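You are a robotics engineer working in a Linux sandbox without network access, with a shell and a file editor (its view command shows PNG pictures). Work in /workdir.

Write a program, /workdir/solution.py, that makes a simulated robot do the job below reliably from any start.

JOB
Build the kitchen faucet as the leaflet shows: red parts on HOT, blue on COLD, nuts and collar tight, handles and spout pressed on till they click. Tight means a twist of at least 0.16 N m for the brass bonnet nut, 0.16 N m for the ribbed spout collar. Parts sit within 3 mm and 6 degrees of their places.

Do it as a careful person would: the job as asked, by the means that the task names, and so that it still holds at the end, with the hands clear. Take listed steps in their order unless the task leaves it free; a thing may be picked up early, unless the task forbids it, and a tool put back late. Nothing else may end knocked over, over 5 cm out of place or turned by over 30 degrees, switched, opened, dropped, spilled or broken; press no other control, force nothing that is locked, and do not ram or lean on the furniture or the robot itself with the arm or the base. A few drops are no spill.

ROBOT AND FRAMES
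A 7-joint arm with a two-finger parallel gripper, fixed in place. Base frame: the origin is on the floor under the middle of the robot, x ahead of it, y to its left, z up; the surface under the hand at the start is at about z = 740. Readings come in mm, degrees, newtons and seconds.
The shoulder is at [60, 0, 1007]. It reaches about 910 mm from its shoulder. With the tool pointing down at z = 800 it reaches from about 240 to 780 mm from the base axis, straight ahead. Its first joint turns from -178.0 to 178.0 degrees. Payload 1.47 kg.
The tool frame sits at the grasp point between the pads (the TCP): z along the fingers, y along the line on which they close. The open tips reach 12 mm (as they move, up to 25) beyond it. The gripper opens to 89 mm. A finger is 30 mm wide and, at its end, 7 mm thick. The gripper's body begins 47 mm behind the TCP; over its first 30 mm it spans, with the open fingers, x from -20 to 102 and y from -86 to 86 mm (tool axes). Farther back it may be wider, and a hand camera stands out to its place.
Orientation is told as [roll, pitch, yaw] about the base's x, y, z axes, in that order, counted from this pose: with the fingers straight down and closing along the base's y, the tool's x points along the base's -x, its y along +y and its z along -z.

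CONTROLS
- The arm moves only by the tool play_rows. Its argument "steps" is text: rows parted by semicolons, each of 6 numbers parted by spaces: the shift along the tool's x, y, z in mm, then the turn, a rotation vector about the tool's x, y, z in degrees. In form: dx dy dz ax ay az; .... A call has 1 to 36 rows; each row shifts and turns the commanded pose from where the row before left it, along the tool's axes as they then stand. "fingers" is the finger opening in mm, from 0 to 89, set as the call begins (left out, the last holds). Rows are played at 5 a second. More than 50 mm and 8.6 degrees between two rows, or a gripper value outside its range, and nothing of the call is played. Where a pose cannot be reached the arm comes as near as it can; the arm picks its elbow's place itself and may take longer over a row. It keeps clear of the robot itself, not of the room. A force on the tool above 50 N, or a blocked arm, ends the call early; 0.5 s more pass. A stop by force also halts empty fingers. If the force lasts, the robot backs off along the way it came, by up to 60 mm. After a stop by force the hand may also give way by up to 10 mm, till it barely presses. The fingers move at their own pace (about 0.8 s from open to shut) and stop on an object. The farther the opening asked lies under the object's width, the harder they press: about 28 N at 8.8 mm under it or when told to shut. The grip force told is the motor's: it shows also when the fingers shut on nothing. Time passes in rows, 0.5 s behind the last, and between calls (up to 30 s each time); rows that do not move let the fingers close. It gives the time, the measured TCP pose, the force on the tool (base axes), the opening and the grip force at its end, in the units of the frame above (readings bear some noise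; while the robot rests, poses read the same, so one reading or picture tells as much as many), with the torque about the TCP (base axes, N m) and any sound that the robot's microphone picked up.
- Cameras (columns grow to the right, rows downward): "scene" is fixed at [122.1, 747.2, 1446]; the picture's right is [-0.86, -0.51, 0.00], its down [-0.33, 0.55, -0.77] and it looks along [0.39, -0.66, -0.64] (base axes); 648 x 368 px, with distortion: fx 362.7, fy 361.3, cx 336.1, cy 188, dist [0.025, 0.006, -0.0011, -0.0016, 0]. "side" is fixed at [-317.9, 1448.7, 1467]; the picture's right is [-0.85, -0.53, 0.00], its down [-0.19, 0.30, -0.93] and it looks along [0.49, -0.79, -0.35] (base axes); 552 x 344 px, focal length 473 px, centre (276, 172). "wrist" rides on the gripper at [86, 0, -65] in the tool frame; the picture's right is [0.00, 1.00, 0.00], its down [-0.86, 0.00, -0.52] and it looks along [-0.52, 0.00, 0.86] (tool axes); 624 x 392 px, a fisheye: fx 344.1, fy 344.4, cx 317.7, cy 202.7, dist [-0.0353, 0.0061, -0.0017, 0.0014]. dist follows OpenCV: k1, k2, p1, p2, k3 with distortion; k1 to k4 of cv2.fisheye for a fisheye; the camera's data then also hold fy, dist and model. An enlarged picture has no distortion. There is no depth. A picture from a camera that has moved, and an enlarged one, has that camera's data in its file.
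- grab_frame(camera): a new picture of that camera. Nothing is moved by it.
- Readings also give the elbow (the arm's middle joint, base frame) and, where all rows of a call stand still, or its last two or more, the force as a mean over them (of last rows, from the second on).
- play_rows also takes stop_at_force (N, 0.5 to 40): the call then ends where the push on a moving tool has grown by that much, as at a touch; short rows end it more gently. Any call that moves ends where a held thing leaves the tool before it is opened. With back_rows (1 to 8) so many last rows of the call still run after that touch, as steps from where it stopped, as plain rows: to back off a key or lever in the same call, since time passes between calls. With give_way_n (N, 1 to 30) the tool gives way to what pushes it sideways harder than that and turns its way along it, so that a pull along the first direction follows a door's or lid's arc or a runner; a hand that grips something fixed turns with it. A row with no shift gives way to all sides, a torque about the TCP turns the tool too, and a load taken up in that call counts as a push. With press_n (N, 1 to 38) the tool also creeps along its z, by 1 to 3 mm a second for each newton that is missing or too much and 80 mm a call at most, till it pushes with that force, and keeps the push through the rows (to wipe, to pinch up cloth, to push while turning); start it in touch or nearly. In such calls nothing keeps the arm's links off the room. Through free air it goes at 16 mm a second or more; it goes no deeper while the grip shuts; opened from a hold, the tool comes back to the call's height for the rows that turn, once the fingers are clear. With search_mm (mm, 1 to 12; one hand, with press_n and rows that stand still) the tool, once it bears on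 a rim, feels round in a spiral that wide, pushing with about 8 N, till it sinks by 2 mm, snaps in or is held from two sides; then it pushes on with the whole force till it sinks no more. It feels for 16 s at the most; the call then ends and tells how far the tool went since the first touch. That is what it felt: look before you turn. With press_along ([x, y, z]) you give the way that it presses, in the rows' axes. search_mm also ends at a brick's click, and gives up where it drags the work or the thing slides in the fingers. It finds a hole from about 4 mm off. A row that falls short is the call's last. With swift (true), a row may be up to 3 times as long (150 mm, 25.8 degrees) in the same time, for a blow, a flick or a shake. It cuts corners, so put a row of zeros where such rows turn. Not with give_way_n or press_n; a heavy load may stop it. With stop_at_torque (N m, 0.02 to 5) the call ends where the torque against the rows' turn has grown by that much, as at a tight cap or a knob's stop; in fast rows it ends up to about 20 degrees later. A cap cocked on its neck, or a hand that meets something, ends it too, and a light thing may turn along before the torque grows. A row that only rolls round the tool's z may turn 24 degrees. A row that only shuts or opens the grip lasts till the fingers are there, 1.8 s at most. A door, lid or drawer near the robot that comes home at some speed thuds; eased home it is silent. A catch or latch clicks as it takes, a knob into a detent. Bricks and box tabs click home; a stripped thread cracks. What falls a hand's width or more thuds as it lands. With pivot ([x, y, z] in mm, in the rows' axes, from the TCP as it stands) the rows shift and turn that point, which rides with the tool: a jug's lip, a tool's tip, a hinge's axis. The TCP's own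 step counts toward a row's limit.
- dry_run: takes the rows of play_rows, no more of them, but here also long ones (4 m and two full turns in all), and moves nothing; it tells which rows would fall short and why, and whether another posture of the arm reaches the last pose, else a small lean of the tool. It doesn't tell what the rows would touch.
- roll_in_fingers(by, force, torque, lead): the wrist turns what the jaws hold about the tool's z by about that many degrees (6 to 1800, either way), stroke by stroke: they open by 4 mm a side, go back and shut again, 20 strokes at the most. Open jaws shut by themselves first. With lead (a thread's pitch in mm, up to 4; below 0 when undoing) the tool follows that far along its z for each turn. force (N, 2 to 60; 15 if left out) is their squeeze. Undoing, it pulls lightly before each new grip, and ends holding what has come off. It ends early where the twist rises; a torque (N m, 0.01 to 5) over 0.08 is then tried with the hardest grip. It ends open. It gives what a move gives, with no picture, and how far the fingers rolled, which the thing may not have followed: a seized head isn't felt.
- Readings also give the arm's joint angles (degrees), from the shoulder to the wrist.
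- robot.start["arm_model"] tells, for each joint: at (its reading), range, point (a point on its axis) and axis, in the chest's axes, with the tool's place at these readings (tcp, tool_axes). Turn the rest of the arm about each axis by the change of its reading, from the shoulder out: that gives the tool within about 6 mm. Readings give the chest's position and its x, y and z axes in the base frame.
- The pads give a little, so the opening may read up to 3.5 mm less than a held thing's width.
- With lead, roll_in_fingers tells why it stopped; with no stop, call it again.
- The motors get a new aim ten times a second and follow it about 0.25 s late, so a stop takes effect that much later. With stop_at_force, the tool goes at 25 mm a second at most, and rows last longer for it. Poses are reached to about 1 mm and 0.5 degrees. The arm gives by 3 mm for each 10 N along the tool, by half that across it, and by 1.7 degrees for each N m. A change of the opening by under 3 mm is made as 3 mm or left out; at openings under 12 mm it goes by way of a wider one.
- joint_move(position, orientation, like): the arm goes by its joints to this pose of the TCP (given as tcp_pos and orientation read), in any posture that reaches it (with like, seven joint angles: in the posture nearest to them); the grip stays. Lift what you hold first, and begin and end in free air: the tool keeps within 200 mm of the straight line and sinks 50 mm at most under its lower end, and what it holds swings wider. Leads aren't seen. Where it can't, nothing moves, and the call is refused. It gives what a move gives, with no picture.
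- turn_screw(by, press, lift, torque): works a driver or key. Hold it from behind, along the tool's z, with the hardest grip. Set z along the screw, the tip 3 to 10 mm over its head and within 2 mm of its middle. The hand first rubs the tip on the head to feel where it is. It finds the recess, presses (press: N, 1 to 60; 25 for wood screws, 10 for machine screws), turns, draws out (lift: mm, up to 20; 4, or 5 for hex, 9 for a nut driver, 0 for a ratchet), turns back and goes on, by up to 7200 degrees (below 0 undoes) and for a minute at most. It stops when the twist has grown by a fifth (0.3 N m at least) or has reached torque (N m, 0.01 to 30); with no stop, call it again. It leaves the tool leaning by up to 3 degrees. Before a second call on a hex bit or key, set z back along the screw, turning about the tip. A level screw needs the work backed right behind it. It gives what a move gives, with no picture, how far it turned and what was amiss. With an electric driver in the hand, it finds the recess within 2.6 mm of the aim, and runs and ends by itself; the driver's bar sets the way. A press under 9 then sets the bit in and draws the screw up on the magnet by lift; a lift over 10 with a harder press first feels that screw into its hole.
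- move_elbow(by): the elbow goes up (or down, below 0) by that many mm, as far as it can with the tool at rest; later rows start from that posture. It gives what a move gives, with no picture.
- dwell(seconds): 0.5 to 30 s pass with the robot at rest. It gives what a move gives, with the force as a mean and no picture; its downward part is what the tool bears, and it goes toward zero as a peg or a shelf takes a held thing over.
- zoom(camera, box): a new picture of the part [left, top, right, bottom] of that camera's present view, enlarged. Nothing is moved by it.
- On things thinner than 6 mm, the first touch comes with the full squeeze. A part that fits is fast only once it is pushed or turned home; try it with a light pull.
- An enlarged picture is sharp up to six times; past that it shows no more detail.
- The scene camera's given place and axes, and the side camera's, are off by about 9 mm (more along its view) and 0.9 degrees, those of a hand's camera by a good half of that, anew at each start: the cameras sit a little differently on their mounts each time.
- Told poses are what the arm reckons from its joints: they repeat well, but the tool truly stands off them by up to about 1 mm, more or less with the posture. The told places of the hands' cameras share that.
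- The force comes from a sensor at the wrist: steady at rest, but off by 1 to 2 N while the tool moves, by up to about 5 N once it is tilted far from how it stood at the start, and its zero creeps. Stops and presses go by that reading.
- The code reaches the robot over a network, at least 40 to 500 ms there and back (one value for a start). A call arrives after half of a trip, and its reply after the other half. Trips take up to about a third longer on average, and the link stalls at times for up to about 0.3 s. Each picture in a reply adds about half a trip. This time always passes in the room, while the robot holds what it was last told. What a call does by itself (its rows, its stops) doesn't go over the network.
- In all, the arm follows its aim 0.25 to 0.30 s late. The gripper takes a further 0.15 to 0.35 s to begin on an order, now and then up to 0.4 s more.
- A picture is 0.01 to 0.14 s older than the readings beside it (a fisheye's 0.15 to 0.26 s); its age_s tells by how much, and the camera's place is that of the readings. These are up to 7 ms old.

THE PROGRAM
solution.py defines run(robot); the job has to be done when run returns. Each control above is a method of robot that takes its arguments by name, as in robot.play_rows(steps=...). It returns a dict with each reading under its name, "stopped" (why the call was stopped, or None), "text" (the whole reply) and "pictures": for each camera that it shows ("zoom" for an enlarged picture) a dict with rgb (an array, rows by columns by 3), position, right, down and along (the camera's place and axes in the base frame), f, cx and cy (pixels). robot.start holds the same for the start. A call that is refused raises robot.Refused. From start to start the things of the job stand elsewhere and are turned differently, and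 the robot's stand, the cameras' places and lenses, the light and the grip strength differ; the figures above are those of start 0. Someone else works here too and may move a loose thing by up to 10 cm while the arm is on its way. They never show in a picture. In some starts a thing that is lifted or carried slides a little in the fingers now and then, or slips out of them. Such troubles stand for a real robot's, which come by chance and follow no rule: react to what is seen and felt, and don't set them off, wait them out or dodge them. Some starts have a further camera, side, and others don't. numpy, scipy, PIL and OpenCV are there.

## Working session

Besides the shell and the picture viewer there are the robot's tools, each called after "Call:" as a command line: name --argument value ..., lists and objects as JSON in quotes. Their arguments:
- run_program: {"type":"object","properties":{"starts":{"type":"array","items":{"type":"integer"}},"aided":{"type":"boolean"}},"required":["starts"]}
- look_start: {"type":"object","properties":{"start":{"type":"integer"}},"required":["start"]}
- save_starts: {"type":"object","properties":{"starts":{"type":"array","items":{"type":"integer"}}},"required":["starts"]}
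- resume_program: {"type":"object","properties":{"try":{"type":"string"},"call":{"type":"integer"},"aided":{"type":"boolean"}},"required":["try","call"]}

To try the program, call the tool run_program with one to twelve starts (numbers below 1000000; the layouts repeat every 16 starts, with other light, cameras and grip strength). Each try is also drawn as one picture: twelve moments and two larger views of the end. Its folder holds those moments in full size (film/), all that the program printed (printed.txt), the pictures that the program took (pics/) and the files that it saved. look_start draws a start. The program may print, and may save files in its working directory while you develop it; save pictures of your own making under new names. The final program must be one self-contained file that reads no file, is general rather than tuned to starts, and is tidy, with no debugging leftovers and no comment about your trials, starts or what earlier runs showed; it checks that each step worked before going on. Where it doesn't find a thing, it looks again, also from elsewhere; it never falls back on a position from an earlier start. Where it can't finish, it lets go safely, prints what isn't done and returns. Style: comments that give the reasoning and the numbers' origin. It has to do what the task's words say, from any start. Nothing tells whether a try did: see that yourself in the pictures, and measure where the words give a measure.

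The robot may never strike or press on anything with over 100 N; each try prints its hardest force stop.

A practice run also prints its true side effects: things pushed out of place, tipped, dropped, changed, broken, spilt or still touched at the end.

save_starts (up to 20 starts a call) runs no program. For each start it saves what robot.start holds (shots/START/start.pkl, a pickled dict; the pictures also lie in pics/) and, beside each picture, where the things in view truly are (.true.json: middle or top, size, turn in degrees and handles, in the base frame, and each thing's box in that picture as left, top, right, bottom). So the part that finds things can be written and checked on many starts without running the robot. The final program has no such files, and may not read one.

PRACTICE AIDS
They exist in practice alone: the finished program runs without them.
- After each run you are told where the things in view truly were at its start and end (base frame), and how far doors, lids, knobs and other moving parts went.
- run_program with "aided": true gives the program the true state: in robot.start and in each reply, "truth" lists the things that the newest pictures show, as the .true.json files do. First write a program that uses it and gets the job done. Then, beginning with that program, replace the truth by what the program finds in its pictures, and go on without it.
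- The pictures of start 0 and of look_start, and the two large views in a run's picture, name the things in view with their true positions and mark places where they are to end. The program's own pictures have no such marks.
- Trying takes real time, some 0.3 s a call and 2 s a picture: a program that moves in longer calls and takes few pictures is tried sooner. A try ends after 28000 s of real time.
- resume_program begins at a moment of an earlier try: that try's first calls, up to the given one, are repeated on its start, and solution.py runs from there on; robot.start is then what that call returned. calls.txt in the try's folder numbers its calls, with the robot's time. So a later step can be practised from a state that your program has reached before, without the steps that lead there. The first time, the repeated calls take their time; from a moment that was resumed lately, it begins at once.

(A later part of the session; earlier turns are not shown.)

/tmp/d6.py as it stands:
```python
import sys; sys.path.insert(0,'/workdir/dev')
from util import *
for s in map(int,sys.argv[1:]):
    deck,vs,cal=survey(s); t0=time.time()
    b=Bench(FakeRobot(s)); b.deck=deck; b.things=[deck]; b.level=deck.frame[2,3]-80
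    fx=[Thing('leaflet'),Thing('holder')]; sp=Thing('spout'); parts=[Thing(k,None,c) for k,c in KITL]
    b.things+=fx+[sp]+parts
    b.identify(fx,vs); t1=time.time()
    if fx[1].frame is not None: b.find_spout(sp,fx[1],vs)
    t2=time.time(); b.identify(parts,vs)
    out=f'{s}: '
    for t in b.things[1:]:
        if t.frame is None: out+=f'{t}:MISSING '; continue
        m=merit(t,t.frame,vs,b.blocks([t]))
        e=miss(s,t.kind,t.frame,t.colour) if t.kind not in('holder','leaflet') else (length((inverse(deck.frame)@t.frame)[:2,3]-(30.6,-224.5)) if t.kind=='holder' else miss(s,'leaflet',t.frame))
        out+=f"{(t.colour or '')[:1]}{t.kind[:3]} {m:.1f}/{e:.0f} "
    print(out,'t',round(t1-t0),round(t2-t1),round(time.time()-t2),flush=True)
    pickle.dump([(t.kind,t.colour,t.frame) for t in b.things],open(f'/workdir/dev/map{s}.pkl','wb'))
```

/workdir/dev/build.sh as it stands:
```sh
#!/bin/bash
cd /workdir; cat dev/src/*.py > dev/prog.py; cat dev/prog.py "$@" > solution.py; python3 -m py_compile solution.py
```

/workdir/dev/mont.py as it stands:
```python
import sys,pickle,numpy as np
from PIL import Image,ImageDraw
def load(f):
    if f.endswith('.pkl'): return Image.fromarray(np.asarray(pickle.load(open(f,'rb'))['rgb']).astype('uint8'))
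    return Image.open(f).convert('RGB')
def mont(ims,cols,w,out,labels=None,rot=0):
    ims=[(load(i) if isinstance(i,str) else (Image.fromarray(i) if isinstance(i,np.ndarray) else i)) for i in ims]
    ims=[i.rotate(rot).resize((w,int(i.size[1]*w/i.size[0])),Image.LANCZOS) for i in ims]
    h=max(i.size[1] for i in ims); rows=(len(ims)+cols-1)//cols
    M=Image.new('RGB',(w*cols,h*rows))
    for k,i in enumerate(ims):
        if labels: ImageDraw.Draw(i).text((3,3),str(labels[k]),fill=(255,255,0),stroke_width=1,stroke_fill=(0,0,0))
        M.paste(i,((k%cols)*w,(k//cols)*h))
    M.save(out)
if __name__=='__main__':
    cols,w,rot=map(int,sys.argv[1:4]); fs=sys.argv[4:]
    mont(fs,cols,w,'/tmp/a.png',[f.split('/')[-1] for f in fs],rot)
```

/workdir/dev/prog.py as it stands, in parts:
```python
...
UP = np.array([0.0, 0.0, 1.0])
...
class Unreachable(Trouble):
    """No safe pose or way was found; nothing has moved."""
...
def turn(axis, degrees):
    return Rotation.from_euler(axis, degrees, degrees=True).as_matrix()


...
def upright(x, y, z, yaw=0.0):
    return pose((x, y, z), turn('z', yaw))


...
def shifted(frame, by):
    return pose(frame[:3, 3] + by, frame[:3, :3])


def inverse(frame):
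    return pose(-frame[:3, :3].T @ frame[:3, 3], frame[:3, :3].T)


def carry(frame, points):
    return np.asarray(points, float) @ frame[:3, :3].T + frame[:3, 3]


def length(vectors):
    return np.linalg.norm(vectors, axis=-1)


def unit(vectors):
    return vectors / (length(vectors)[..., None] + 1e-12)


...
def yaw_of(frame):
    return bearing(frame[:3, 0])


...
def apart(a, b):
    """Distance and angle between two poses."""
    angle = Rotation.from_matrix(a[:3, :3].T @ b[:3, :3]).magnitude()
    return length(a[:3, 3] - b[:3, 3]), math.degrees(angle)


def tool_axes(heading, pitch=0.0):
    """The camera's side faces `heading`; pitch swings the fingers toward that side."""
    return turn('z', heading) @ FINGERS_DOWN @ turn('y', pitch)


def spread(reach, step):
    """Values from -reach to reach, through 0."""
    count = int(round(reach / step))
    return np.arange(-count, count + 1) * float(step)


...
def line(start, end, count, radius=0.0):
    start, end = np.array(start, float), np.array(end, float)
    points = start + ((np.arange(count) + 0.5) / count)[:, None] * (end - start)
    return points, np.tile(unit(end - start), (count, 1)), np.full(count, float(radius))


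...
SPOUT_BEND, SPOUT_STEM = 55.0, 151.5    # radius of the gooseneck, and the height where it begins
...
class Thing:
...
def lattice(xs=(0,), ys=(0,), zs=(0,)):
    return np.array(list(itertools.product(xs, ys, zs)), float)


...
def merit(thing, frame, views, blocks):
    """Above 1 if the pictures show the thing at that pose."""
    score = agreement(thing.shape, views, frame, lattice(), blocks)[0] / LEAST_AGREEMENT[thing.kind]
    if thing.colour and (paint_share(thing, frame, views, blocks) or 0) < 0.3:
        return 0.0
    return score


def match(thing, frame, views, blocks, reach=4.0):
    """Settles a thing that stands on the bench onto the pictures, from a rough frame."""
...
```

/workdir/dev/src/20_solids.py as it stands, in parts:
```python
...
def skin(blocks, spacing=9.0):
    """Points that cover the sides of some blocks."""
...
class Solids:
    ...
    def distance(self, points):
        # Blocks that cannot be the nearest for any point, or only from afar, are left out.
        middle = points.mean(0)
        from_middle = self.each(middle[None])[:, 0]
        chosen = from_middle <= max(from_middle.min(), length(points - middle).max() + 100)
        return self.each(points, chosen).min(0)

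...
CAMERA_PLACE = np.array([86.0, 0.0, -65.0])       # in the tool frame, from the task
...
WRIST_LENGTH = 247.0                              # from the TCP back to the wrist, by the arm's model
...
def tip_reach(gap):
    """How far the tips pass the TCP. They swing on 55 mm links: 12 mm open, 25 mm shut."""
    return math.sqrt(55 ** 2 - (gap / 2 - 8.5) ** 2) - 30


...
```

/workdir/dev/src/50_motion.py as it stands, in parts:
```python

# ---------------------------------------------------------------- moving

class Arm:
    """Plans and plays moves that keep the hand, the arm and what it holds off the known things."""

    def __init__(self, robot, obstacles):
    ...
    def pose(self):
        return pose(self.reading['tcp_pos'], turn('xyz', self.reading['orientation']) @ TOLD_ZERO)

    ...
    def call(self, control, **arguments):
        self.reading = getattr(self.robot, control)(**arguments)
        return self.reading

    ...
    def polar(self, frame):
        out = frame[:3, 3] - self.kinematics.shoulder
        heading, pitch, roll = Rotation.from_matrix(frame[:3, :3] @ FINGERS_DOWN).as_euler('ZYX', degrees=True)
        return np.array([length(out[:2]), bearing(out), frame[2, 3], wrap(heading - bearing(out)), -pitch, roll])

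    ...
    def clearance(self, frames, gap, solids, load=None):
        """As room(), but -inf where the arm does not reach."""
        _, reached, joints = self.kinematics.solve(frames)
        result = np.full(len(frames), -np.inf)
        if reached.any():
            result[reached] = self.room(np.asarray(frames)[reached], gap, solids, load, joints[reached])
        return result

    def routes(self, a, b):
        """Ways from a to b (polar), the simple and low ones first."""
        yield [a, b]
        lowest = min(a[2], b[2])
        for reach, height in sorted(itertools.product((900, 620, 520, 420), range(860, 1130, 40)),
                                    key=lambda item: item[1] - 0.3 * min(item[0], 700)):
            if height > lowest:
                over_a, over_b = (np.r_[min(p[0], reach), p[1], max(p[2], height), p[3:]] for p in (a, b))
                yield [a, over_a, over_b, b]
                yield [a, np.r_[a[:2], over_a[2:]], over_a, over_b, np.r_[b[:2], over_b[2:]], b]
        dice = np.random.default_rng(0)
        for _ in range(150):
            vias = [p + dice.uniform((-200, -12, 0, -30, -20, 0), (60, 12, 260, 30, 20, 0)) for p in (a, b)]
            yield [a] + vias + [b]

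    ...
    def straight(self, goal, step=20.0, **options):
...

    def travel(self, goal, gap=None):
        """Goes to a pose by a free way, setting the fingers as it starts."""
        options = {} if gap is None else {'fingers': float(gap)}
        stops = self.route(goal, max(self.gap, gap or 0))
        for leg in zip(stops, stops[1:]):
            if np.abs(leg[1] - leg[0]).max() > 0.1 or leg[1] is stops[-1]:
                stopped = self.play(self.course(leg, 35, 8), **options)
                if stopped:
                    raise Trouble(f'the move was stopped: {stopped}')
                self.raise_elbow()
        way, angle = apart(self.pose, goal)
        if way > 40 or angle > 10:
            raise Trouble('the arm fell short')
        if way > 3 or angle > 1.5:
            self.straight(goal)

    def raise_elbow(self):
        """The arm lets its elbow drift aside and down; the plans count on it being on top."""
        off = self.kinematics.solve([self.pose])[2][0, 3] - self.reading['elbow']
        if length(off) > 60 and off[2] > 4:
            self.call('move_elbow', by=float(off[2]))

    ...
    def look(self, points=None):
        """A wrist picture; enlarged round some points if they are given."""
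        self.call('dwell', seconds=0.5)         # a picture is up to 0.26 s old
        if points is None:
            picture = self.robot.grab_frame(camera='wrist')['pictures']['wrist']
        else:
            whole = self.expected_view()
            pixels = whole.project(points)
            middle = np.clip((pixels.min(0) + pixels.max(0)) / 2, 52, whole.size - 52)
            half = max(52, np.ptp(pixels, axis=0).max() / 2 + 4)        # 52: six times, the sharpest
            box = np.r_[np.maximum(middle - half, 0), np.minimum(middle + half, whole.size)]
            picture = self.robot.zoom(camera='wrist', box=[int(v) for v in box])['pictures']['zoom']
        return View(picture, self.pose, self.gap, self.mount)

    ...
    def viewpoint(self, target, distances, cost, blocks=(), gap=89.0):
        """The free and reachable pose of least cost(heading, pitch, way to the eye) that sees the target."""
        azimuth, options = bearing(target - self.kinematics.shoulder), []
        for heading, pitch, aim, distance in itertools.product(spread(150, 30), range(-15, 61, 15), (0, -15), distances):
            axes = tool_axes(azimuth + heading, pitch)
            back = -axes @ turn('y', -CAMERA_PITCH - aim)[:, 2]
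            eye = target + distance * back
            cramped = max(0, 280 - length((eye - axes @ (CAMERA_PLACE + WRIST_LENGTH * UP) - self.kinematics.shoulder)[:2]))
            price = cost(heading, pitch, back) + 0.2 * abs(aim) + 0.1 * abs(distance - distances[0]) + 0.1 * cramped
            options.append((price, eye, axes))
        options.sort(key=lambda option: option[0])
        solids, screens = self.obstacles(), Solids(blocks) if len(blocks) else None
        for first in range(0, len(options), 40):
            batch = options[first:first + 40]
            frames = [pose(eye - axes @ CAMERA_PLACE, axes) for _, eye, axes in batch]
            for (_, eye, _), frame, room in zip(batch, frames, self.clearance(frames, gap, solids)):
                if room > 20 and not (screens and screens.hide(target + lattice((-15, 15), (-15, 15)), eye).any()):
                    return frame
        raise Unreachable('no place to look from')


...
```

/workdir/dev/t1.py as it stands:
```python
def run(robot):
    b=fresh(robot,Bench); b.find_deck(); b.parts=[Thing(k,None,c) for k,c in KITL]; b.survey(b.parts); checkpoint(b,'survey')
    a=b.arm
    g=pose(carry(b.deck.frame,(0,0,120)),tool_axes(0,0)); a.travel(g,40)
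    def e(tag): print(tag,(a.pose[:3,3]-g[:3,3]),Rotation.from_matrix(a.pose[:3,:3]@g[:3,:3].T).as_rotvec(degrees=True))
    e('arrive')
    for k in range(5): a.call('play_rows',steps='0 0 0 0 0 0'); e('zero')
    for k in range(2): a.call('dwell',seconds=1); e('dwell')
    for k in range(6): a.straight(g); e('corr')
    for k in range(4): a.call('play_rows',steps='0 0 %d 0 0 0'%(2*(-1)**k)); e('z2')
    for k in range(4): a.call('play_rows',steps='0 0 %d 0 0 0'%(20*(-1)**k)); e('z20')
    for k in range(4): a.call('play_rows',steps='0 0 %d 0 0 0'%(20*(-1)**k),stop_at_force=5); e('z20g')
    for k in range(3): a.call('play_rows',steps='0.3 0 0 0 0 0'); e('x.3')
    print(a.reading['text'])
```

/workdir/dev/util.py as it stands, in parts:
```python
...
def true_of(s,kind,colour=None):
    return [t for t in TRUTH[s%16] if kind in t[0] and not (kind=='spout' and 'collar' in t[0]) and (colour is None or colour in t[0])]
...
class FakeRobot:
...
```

```bash
cd /workdir && python3 - <<'EOF'
p='/workdir/dev/src/50_motion.py'; s=open(p).read()
s=s.replace("self.call('move_elbow', by=float(off[2]))","self.call('move_elbow', by=float(off[2] + 8))")
s=s.replace("""            eye = target + distance * back
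            cramped = max(0, 280 - length((eye - axes @ (CAMERA_PLACE + WRIST_LENGTH * UP) - self.kinematics.shoulder)[:2]))
            price = cost(heading, pitch, back) + 0.2 * abs(aim) + 0.1 * abs(distance - distances[0]) + 0.1 * cramped
            options.append((price, eye, axes))
""","""            eye = target + distance * back
            frame = pose(eye - axes @ CAMERA_PLACE, axes)
            price = cost(heading, pitch, back) + 0.2 * abs(aim) + 0.1 * abs(distance - distances[0]) + self.strain(frame)
            options.append((price, eye, frame))
""")
s=s.replace("""            frames = [pose(eye - axes @ CAMERA_PLACE, axes) for _, eye, axes in batch]
            for (_, eye, _), frame, room in zip(batch, frames, self.clearance(frames, gap, solids)):
""","""            for (_, eye, frame), room in zip(batch, self.clearance([option[2] for option in batch], gap, solids)):
""")
s=s.replace('''    def routes(self''','''    def strain(self, frame):
        """A cost for poses that fold the arm up tightly or wind its last joint far round."""
        out = (frame[:3, 3] - self.kinematics.shoulder)[:2]
        wrist = out - WRIST_LENGTH * frame[:2, 2]
        return 0.2 * max(0, 280 - wrist @ unit(out)) + 0.3 * max(0, abs(self.polar(frame)[3]) - 120)

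    def routes(self''')
s=s.replace('''    def travel(self''','''    def settle(self, goal, point=(0, 0, 0), within=0.3):
        """Nudges the tool till a point that rides with it is at its place, seen from above.

        The joints stick, so a pose is first reached only to about 1 mm, but it is read to 0.1 mm.
        """
        for _ in range(8):
            now = self.pose
            off = carry(goal, point) - carry(now, point)
            turned_off = apart(now, goal)[1] > 0.7
            if length(off * (1, 1, 0.4)) < within and not turned_off:
                return
            if self.straight(goal if turned_off else shifted(now, 0.8 * off), stop_at_force=LIGHT_TOUCH):
                return

    def fingers(self, gap):
        self.call('play_rows', steps='; '.join(['0 0 0 0 0 0'] * 3), fingers=float(gap))

    def travel(self''')
s=s.replace('''# ---------------------------------------------------------------- moving
''','''# ---------------------------------------------------------------- moving

LIGHT_TOUCH = 5.0       # N; safely over the 2 N by which the force is off while the tool moves

''')
open(p,'w').write(s)
EOF
cat > dev/src/70_grips.py <<'EOF'


# ---------------------------------------------------------------- choosing a grip

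class Grip:
    """One way to take a thing. hold: the tool's pose in the thing's frame."""

    def __init__(self, cost, heading, pitch, width, point, spare=14.0):
        """point: where the lowest corner of the pads is to be, in the thing's frame."""
        self.cost, self.pitch, self.width, self.opening = cost, pitch, width, width + spare
        # A tilted pad meets the thing near its low corner, so that as much as can be of it bears.
        sine = math.sin(math.radians(pitch))
        across = -10.5 * math.sin(math.radians(2 * pitch))
        axes = tool_axes(heading, pitch)
        self.hold = pose(np.array(point) + (15 * abs(sine) + across * sine) * UP - axes @ (across, 0, tip_reach(width)), axes)
        self.back = -turn('z', heading)[:, 0] * (-1 if pitch < 0 else 1)
        self.way = self.reach = None        # the way out, and how far the hand starts along it


PITCHES = (0, 10, -10, 20, -20, 30, -30, 38, -38, 45, 52, 60)
ALL_ROUND = range(0, 360, 15)


def grips_for(kind):
    """Fingers straight down are best: they slip least and leave the most room."""
    if kind == 'plate':
        return [Grip(abs(pitch) + 0.5 * abs(x), heading, pitch, 56, (x, 0, 1.5), 12)
                for heading in (0, 180) for pitch in PITCHES[:7] for x in spread(30, 15)]
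    if kind == 'spout':
        over = [Grip(abs(pitch), heading, pitch, 18, (4, 0, SPOUT_STEM), 24) for heading in (0, 180) for pitch in PITCHES[:7]]
        return over + [Grip(pitch, heading, pitch, 18, (0, 0, 105), 24) for heading in ALL_ROUND for pitch in (45, 60, 75)]
    width, low, headings = {'cartridge': (16, 29, ALL_ROUND), 'nut': (34, 1.5, range(0, 360, 60)),
                            'collar': (38, 8, ALL_ROUND), 'bell': (49, 8, ALL_ROUND),
                            'handle': (43, 12, range(45, 360, 90))}[kind]
    return [Grip(abs(pitch), heading, pitch, width, (0, 0, low)) for heading in headings for pitch in PITCHES]
EOF
cat > dev/src/80_hand.py <<'EOF'


# ---------------------------------------------------------------- taking and setting down

SAFE_HEIGHT = 75.0      # over the bench; the tallest loose part is 62 mm high
SQUEEZE = 12.0          # mm under a thing's width; 8.8 already give the full 28 N


class Hand(Bench):
    """Takes things up and sets them down."""

    def choose_grip(self, thing, seats):
        """The cheapest grip that has room where the thing stands and at one of the seats."""
        arm, solids = self.arm, self.solids([thing])
        options = sorted(grips_for(thing.kind), key=lambda grip: grip.cost + arm.strain(thing.frame @ grip.hold))
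        best = (np.inf, None)
        for grip in options:
            tool = thing.frame @ grip.hold
            cost = grip.cost + arm.strain(tool) + 0.03 * abs(arm.polar(tool)[3])
            if cost - 6 > best[0]:
                break
            room = min(arm.room([tool], gap, solids)[0] for gap in (grip.opening, grip.width))
            if room > 1.5:
                room = min(room, self.way_out(thing, grip, solids))
                cost += 6 * max(0, 6 - room)
            if room > 1.5 and cost < best[0]:
                cost += min([self.seat_cost(thing, grip.hold, grip.opening, seat, solids) for seat in seats] or [0])
                if cost < best[0]:
                    best = cost, grip
        if best[1] is None:
            raise Unreachable(f'no grip for the {thing}')
        return best[1]

    def way_out(self, thing, grip, solids):
        """Picks the straight way between the grip and free air. Returns the room along it."""
        arm, tool, best = self.arm, thing.frame @ grip.hold, -np.inf
        rise = 60.0 if thing.kind == 'spout' else SAFE_HEIGHT + 5
        for lean in sorted({0, abs(grip.pitch), 25, 45}):
            way = math.cos(math.radians(lean)) * UP + math.sin(math.radians(lean)) * thing.frame[:3, :3] @ grip.back
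            frames = [shifted(tool, share * rise / way[2] * way) for share in np.linspace(0, 1, 8)]
            room = arm.clearance(frames, grip.opening, solids).min()
            if thing.kind == 'spout':       # it can only leave its hole upward
                grip.way, grip.reach = thing.frame[:3, 2], rise
                return room
            carried = np.vstack([carry(frame @ inverse(grip.hold), thing.shape.skin) for frame in frames[1:]])
            room = min(room, solids.distance(carried).min() + 1)
            if room > best + 0.5:
                best, grip.way, grip.reach = room, way, rise / way[2]
            if room > 6:
                break
        return best

    def seat_cost(self, thing, hold, opening, seat, solids):
        """What it costs to bring the thing down onto a seat with this hold; inf if it cannot be done."""
        tool = seat @ hold
        room = self.arm.room([tool], opening, solids)[0]
        if room > 1:
            room = min(room, self.arm.clearance([shifted(tool, z * UP) for z in (0, 30, 75)], opening, solids).min())
        return self.arm.strain(tool) + 0.05 * abs(self.arm.polar(tool)[3]) + 3 * max(0, 4 - room) if room > 1 else np.inf

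    def look_closely(self, thing):
        """Refits a thing that stands on the bench. Returns whether it is still there."""
        view, blocks = self.arm.look(carry(thing.frame, thing.shape.skin) + lattice((-8, 8), (-8, 8))[:, None]), self.blocks([thing])
        frame = match(thing, thing.frame, [view], blocks, 5)
        if merit(thing, frame, [view], blocks) < 1:
            return False
        thing.frame = frame
        return True
EOF
sed -i 's/pixels = whole.project(points)$/pixels = whole.project(np.reshape(points, (-1, 3)))/' dev/src/50_motion.py
dev/build.sh dev/hooks.py dev/t1.py
cat >> dev/util.py <<'EOF'
def bench(s,cls=None):
    b=(cls or Hand)(FakeRobot(s)); m=pickle.load(open(f'/workdir/dev/map{s}.pkl','rb'))
    b.things=[Thing(k,f,c) for k,c,f in m]; b.deck=b.things[0]; b.level=b.deck.frame[2,3]-80; b.mapped=True; b.hot_side=1
    for t in b.things:
        if t.frame is None:
            u=true_of(s,t.kind,t.colour)[0]; t.frame=upright(u[1]+1,u[2]+1,b.level)
    return b
EOF
export OMP_NUM_THREADS=1; (python3 /tmp/d6.py 0 1 2 3 4 5 6 7 & python3 /tmp/d6.py 8 9 10 11 12 13 14 15; wait) | cut -c1-220
```

```text
0: lea 3.3/0 hol 2.9/1 spo 2.0/1 pla 1.5/1 rcar 2.3/2 bcar 2.4/1 nut 1.6/1 nut 1.3/1 col 1.5/1 bel 1.4/1 bel 1.3/1 rhan 1.8/1 bhan 2.0/1  t 9 6 23
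8: lea 2.7/999 hol 2.2/1 spo 2.5/1 pla 1.2/3 rcar 1.8/2 bcar 1.7/2 nut 1.8/1 nut 1.7/2 col 1.5/2 bel 1.4/2 bel 1.4/2 rhan 1.4/3 bhan 1.4/3  t 9 7 22
1: lea 3.0/2 hol 2.9/0 spo 2.1/1 pla 1.6/2 rcar 2.6/3 bcar 2.6/3 nut 1.8/2 nut 1.5/2 col 1.6/2 bel 1.7/2 bel 1.4/2 rhan 2.3/2 bhan 2.1/2  t 7 7 18
9: lea 3.3/4 hol 3.0/0 spo 2.5/2 pla 1.5/2 rcar 2.7/2 bcar 2.6/3 nut 1.8/2 nut 1.5/3 col 1.4/2 bel 1.6/3 bel 1.2/2 rhan 2.3/3 bhan 2.3/4  t 6 8 19
2: lea 3.4/0 hol 2.9/0 spo 2.1/1 pla 1.4/0 rcar 2.0/1 bcar 2.4/0 nut 1.7/0 nut 1.4/0 col 1.3/0 bel 1.7/1 bel 1.5/1 rhan 2.0/0 bhan 2.1/1  t 6 7 17
10: lea 3.1/4 hol 3.2/1 spo 2.8/2 pla 1.4/2 rcar 2.4/2 bcar 2.8/2 nut 1.7/4 nut 1.5/3 col 1.4/3 bel 1.5/3 bel 1.4/3 rhan 2.0/3 bhan 2.2/3  t 8 4 23
3: lea 2.9/2 hol 3.0/0 spo 2.2/3 pla 1.6/2 rcar 2.6/2 bcar 2.3/2 nut 1.7/2 nut 1.6/2 col 1.5/1 bel 1.3/2 bel 1.2/1 rhan 2.1/1 bhan 2.0/0  t 8 7 17
11: lea 3.2/0 hol 3.0/0 spo 2.2/2 pla 1.4/0 rcar 2.3/2 bcar 2.7/1 nut 1.8/1 nut 1.6/1 col 1.6/1 bel 1.6/1 bel 1.3/0 rhan 1.7/1 bhan 2.3/1  t 6 5 18
12: lea 3.0/2 hol 2.8/1 spo 2.1/1 pla 1.5/1 rcar 2.4/3 bcar 2.4/1 nut 1.6/1 nut 1.3/1 col 1.3/1 bel 1.5/1 bel 1.3/1 rhan 1.8/1 bhan 2.0/1  t 5 5 15
4: lea 3.0/1 hol 2.8/1 spo 2.2/1 pla 1.3/2 rcar 2.3/3 bcar 1.6/1 nut 1.7/2 nut 1.4/2 col 1.5/2 bel 1.6/2 bel 1.3/2 rhan 1.6/3 bhan 1.5/2  t 8 7 15
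13: lea 3.1/2 hol 2.7/0 spo 2.3/2 pla 1.4/1 rcar 2.1/1 bcar 2.4/1 nut 1.6/1 nut 1.6/1 col 1.5/1 bel 1.6/1 bel 1.4/1 rhan 2.0/2 bhan 1.7/1  t 5 4 16
5: lea 2.6/4 hol 2.7/1 spo 2.3/1 pla 1.3/3 rcar 1.8/2 blue cartridge:MISSING nut 1.5/4 nut 1.4/3 col 1.4/3 bel 1.3/3 bel 1.3/3 rhan 1.8/2 bhan 1.9/1  t 5 3 17
14: lea 3.0/3 hol 3.0/0 spo 2.5/2 pla 1.6/2 rcar 2.3/3 bcar 2.5/2 nut 1.9/3 nut 1.8/2 col 1.4/2 bel 1.5/2 bel 1.4/2 rhan 2.0/4 bhan 2.4/3  t 6 4 16
6: lea 3.2/1 hol 2.9/0 spo 2.3/1 pla 1.5/0 rcar 2.3/1 bcar 2.3/1 nut 1.7/1 nut 1.7/1 col 1.3/1 bel 1.5/1 bel 1.3/1 rhan 1.9/1 bhan 2.3/1  t 5 4 17
15: lea 3.2/999 hol 3.0/0 spo 2.5/1 pla 1.5/1 rcar 1.8/0 bcar 2.1/1 nut 1.7/0 nut 1.7/1 col 1.3/1 bel 1.4/0 bel 1.4/0 rhan 1.7/1 bhan 1.5/0  t 5 5 17
7: lea 3.2/3 hol 2.9/1 spo 2.3/0 pla 1.6/1 rcar 2.8/3 bcar 2.8/3 nut 1.7/2 nut 1.7/2 col 1.3/3 bel 1.5/2 bel 1.3/2 rhan 2.1/1 bhan 2.0/2  t 5 5 18
```

```bash
cd /workdir && ls dev/src
cat > /tmp/g1.py <<'EOF'
import sys; sys.path.insert(0,'/workdir/dev')
from util import *
Z=dict(plate=0,cartridge=8,nut=23,collar=14,bell=12,handle=48,spout=2)
for s in map(int,sys.argv[1:]):
    b=bench(s); t0=time.time(); out=f'{s}: '
    parts=b.things[4:]+[b.things[3]]
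    ys=[0,1,-1,1,-1,0,1,-1,1,-1,0]
    for t,y in zip(parts,ys):
        yaws={'plate':(90,270),'spout':(180,),'handle':(0,90,180,270)}.get(t.kind,range(0,360,30))
        seats=[b.deck.frame@upright(0,y*101.6,Z[t.kind],a) for a in yaws]
        try:
            g=b.choose_grip(t,seats); tool=t.frame@g.hold
            room=min(b.arm.room([tool],gg,b.solids([t]))[0] for gg in (g.opening,g.width))
            out+=f"{t.kind[:3]} p{g.pitch} h{b.arm.polar(tool)[3]:.0f} r{room:.0f}{'' if g.way[2]>.99 else ' L%d'%np.degrees(np.arccos(g.way[2]))} | "
        except Unreachable: out+=f'{t.kind[:3]} NONE {(inverse(b.deck.frame)@t.frame)[:2,3].round()} | '
        t.frame=seats[0]
    print(out,round(time.time()-t0),flush=True)
EOF
export OMP_NUM_THREADS=1; (python3 /tmp/g1.py 0 1 2 3 4 5 6 7 & python3 /tmp/g1.py 8 9 10 11 12 13 14 15; wait)
```

```text
10_head.py
20_solids.py
30_shapes.py
40_vision.py
45_finding.py
50_motion.py
60_bench.py
70_grips.py
80_hand.py
0: pla NONE [-96.  58.] | car p0 h1 r29 | car p0 h2 r3 | nut p0 h25 r8 | nut p0 h-17 r8 | col p0 h15 r14 | bel p0 h-10 r14 | bel p0 h10 r14 | han NONE [ -73. -186.] | han p0 h44 r18 | spo p0 h104 r73 |  3
8: pla NONE [-128.  100.] | car NONE [ -50. -169.] | car NONE [ -75. -125.] | nut p10 h-4 r8 | nut p0 h7 r8 | col p0 h11 r14 | bel p0 h20 r7 | bel p0 h-0 r14 | han p0 h-17 r18 | han NONE [ -39. -278.] | spo p0 h114 r77 |  5
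1: pla p0 h53 r8 | car p-10 h-6 r7 L10 | car p0 h10 r17 | nut p0 h-21 r8 | nut p0 h-16 r8 | col p0 h3 r14 | bel p0 h-12 r14 | bel p0 h5 r14 | han p0 h21 r9 | han p-10 h-111 r6 L10 | spo p0 h106 r74 |  3
9: pla NONE [-112.    7.] | car p0 h-9 r35 | car p0 h-1 r21 | nut p0 h-30 r8 | nut NONE [100. -65.] | col p0 h-8 r6 | bel p0 h-2 r7 | bel p0 h-8 r14 | han p0 h32 r10 | han p0 h22 r18 | spo p0 h103 r77 |  3
10: pla NONE [-120.   56.] | car p0 h21 r8 | car p0 h-25 r12 | nut p0 h-19 r8 | nut p-10 h37 r5 | col p0 h-2 r14 | bel p0 h13 r14 | bel p0 h2 r14 | han p0 h-16 r11 | han p20 h30 r12 L19 | spo p-10 h133 r61 |  3
2: pla p0 h75 r6 | car NONE [  72. -166.] | car p10 h-10 r4 L10 | nut p0 h-13 r8 | nut NONE [81. 85.] | col p0 h-7 r14 | bel p10 h-6 r14 | bel p0 h8 r14 | han p0 h-79 r18 | han p0 h-43 r18 | spo p0 h104 r77 |  7
11: pla NONE [-114.   27.] | car p-20 h-132 r10 | car p0 h-3 r28 | nut p10 h9 r8 | nut p0 h-8 r8 | col p0 h7 r14 | bel p10 h-14 r14 | bel p0 h8 r14 | han p0 h-1 r18 | han p0 h-77 r18 | spo p0 h99 r75 |  7
3: pla NONE [-135.  -24.] | car p20 h-31 r32 | car NONE [ -50. -170.] | nut NONE [188. 320.] | nut p10 h10 r8 | col p10 h39 r5 | bel p0 h8 r14 | bel p10 h-9 r7 L10 | han p0 h15 r11 | han p20 h77 r3 | spo p0 h106 r76 |  12
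12: pla NONE [-112.  -38.] | car p10 h-7 r7 | car p0 h14 r13 | nut p0 h-8 r8 | nut p0 h80 r8 | col p0 h-1 r14 | bel p10 h-3 r14 | bel p0 h-10 r14 | han p52 h51 r2 L45 | han p30 h-35 r5 | spo p0 h104 r75 |  8
4: pla p-10 h83 r8 L10 | car p0 h2 r12 | car p0 h-117 r8 | nut p10 h-12 r8 | nut p0 h-23 r7 | col p0 h-2 r14 | bel p0 h-10 r14 | bel p0 h-1 r14 | han p0 h-1 r11 | han p0 h-76 r18 | spo p0 h99 r76 |  4
5: pla p0 h71 r8 | car p30 h11 r2 L25 | car p30 h-14 r4 L25 | nut p0 h-34 r8 | nut p0 h25 r8 | col p0 h-10 r12 | bel p0 h-13 r14 | bel p0 h12 r14 | han p0 h17 r6 | han p0 h-25 r11 L25 | spo p0 h115 r75 |  4
13: pla p20 h62 r3 L45 | car p0 h3 r35 | car p-20 h89 r7 | nut p0 h20 r8 | nut p20 h-29 r6 L19 | col p0 h1 r14 | bel p20 h11 r14 | bel p0 h-3 r14 | han p0 h-17 r10 | han p-30 h-83 r14 L45 | spo p0 h107 r79 |  11
6: pla p20 h-83 r5 L45 | car p0 h-5 r14 | car p0 h0 r4 | nut p30 h-27 r8 | nut p0 h6 r8 | col NONE [ 82. 148.] | bel p0 h12 r14 | bel p0 h13 r14 | han p0 h-75 r18 | han p10 h-63 r6 | spo p0 h102 r77 |  7
14: pla NONE [-92. -56.] | car p0 h2 r10 | car p0 h1 r25 | nut p0 h22 r8 | nut p0 h30 r8 | col p-10 h86 r6 L45 | bel p0 h11 r14 | bel p0 h-10 r14 | han p20 h-44 r6 | han p38 h-49 r18 | spo p0 h111 r79 |  5
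7: pla NONE [-90.  -8.] | car p0 h4 r21 | car p0 h3 r23 | nut p-10 h40 r7 | nut p0 h-13 r8 | col p0 h-4 r4 | bel p0 h-11 r14 | bel p0 h3 r14 | han p0 h-31 r18 | han NONE [ -49. -262.] | spo p0 h115 r75 |  4
15: pla NONE [-92.  -3.] | car p0 h41 r7 | car p0 h5 r25 | nut p0 h15 r8 | nut p0 h-2 r8 | col p0 h-8 r5 | bel p0 h2 r14 | bel p0 h8 r14 | han NONE [  97. -284.] | han p-10 h-47 r9 L45 | spo p0 h117 r78 |  4
```

```bash
cd /workdir && cat > /tmp/g2.py <<'EOF'
import sys; sys.path.insert(0,'/workdir/dev')
from util import *
cases=[(8,5),(8,6),(2,5),(3,6),(9,8),(2,8),(3,7),(6,9),(0,12),(8,13),(7,13),(15,12),(12,12),(5,5),(5,6)]
ims=[]
for s,i in cases[int(sys.argv[1])::2]:
    b=bench(s); t=b.things[i]
    for u in b.things[4:i]:
        if u.kind!=t.kind: u.frame=None
    sol=b.solids([t]); res=[]
    fam={'cartridge':[(16,29,range(0,360,10)),(8,46,range(0,360,10))],'nut':[(34,1.5,[h+d for h in range(0,360,60) for d in (-15,0,15)])],'collar':[(38,8,range(0,360,10)),(38,18,range(0,360,10))],
         'handle':[(43,16,[h+d for h in range(45,360,90) for d in (-10,0,10)]),(58,18,[h+d for h in range(0,360,90) for d in (-10,0,10)])]}[t.kind]
    for w,low,hs in fam:
        G=[(h,p,o,Grip(0,h,p,w,turn('z',h)@(o,0,0)+low*UP,8)) for h in hs for p in range(-60,71,10) for o in (-10,-5,0,5,10) if not(t.kind=='handle' and w==43 and o)]
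        F=np.array([t.frame@g[3].hold for g in G]); r=b.arm.room(F,w+8,sol); ok=np.flatnonzero(r>1)
        if len(ok):
            r2=b.arm.clearance(F[ok],w+8,sol); sc=np.minimum(r2,6)*6-np.array([abs(G[k][1])+2*abs(G[k][2]) for k in ok])
            k=sc.argmax(); res.append(f"w{w} low{low}: n={(r2>1).sum()} best h{G[ok[k]][0]} p{G[ok[k]][1]} o{G[ok[k]][2]} rel{b.arm.polar(F[ok[k]])[3]:.0f} room {r2[k]:.1f}")
        else: res.append(f'w{w}: none {r.max():.1f}')
    L=inverse(b.deck.frame)@t.frame
    print(s,t,L[:2,3].round(),round(yaw_of(L)),res,flush=True)
EOF
export OMP_NUM_THREADS=1; (python3 /tmp/g2.py 0 & python3 /tmp/g2.py 1; wait)
python3 - <<'EOF'
import sys; sys.path.insert(0,'/workdir/dev')
from util import *
ims=[]
for s in range(16):
    b=bench(s); im=np.full((330,440,3),255,'uint8'); D=inverse(b.deck.frame)
    P=lambda p:np.c_[220-p[:,1]/2,165-p[:,0]/2].astype(np.int32)
    for t in b.things:
        col={'red':(255,0,0),'blue':(0,0,255),None:(200,150,0) if t.kind=='nut' else (0,150,0) if t.kind=='collar' else (90,90,90)}[t.colour]
        for bl in t.blocks: cv2.polylines(im,[cv2.convexHull(P(carry(D,skin([bl]))))],True,col,1,cv2.LINE_AA)
    q=P(carry(D,b.arm.kinematics.shoulder[None]))[0]; cv2.line(im,(220,165),tuple(map(int,q)),(255,200,200),1)
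    cv2.putText(im,f"{s} r={length((b.deck.frame[:3,3]-b.arm.kinematics.shoulder)[:2]):.0f}",(5,320),0,.5,(0,0,0)); im[-1]=0; im[:,-1]=0; ims.append(im)
mont(ims,4,440,'/tmp/a.png')
EOF
```

```text
8 blue cartridge [ -75. -125.] 0 ['w16 low29: n=78 best h180 p0 o10 rel-165 room 5.4', 'w8 low46: n=51 best h0 p0 o-10 rel15 room 6.4']
8 red cartridge [ -50. -169.] 0 ['w16 low29: n=35 best h90 p0 o-10 rel110 room 5.4', 'w8 low46: n=49 best h90 p0 o-10 rel110 room 6.4']
3 blue cartridge [ -50. -170.] 0 ['w16 low29: n=40 best h90 p0 o-10 rel102 room 6.1', 'w8 low46: n=58 best h90 p0 o-10 rel102 room 7.1']
2 red cartridge [  72. -166.] 0 ['w16 low29: n=78 best h310 p0 o0 rel-43 room 4.3', 'w8 low46: n=92 best h130 p0 o-5 rel137 room 4.7']
2 nut [81. 85.] 44 ['w34 low1.5: n=16 best h315 p-10 o0 rel-19 room 4.0']
9 nut [100. -65.] 55 ['w34 low1.5: n=10 best h105 p10 o0 rel157 room 8.3']
3 nut [188. 320.] 25 ['w34 low1.5: n=8 best h-15 p40 o-10 rel-17 room 6.4']
0 red handle [ -73. -186.] 64 ['w43 low16: n=27 best h35 p0 o0 rel110 room 1.1', 'w58 low18: n=175 best h190 p10 o0 rel-95 room 5.8']
6 collar [ 82. 148.] 0 ['w38 low8: n=2 best h0 p0 o5 rel-20 room 1.5', 'w38 low18: n=30 best h10 p0 o0 rel-10 room 7.2']
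7 blue handle [ -49. -262.] 81 ['w43 low16: n=25 best h45 p0 o0 rel157 room 1.1', 'w58 low18: n=398 best h-10 p10 o0 rel102 room 6.3']
8 blue handle [ -39. -278.] 49 ['w43 low16: n=35 best h225 p10 o0 rel-57 room 6.1', 'w58 low18: n=273 best h180 p-10 o0 rel-102 room 6.4']
15 red handle [  97. -284.] 76 ['w43 low16: n=9 best h315 p0 o0 rel59 room 5.6', 'w58 low18: n=85 best h100 p0 o0 rel-156 room 5.3']
12 red handle [-146. -262.] 72 ['w43 low16: n=104 best h145 p-10 o0 rel-120 room 5.0', 'w58 low18: n=538 best h-10 p0 o0 rel84 room 15.0']
5 blue cartridge [-79.  98.] -45 ['w16 low29: n=214 best h220 p0 o10 rel161 room 7.4', 'w8 low46: n=140 best h30 p0 o-10 rel-30 room 6.7']
5 red cartridge [-77. -84.] 0 ['w16 low29: n=155 best h0 p10 o-5 rel11 room 4.6', 'w8 low46: n=68 best h0 p0 o-10 rel11 room 7.7']
```

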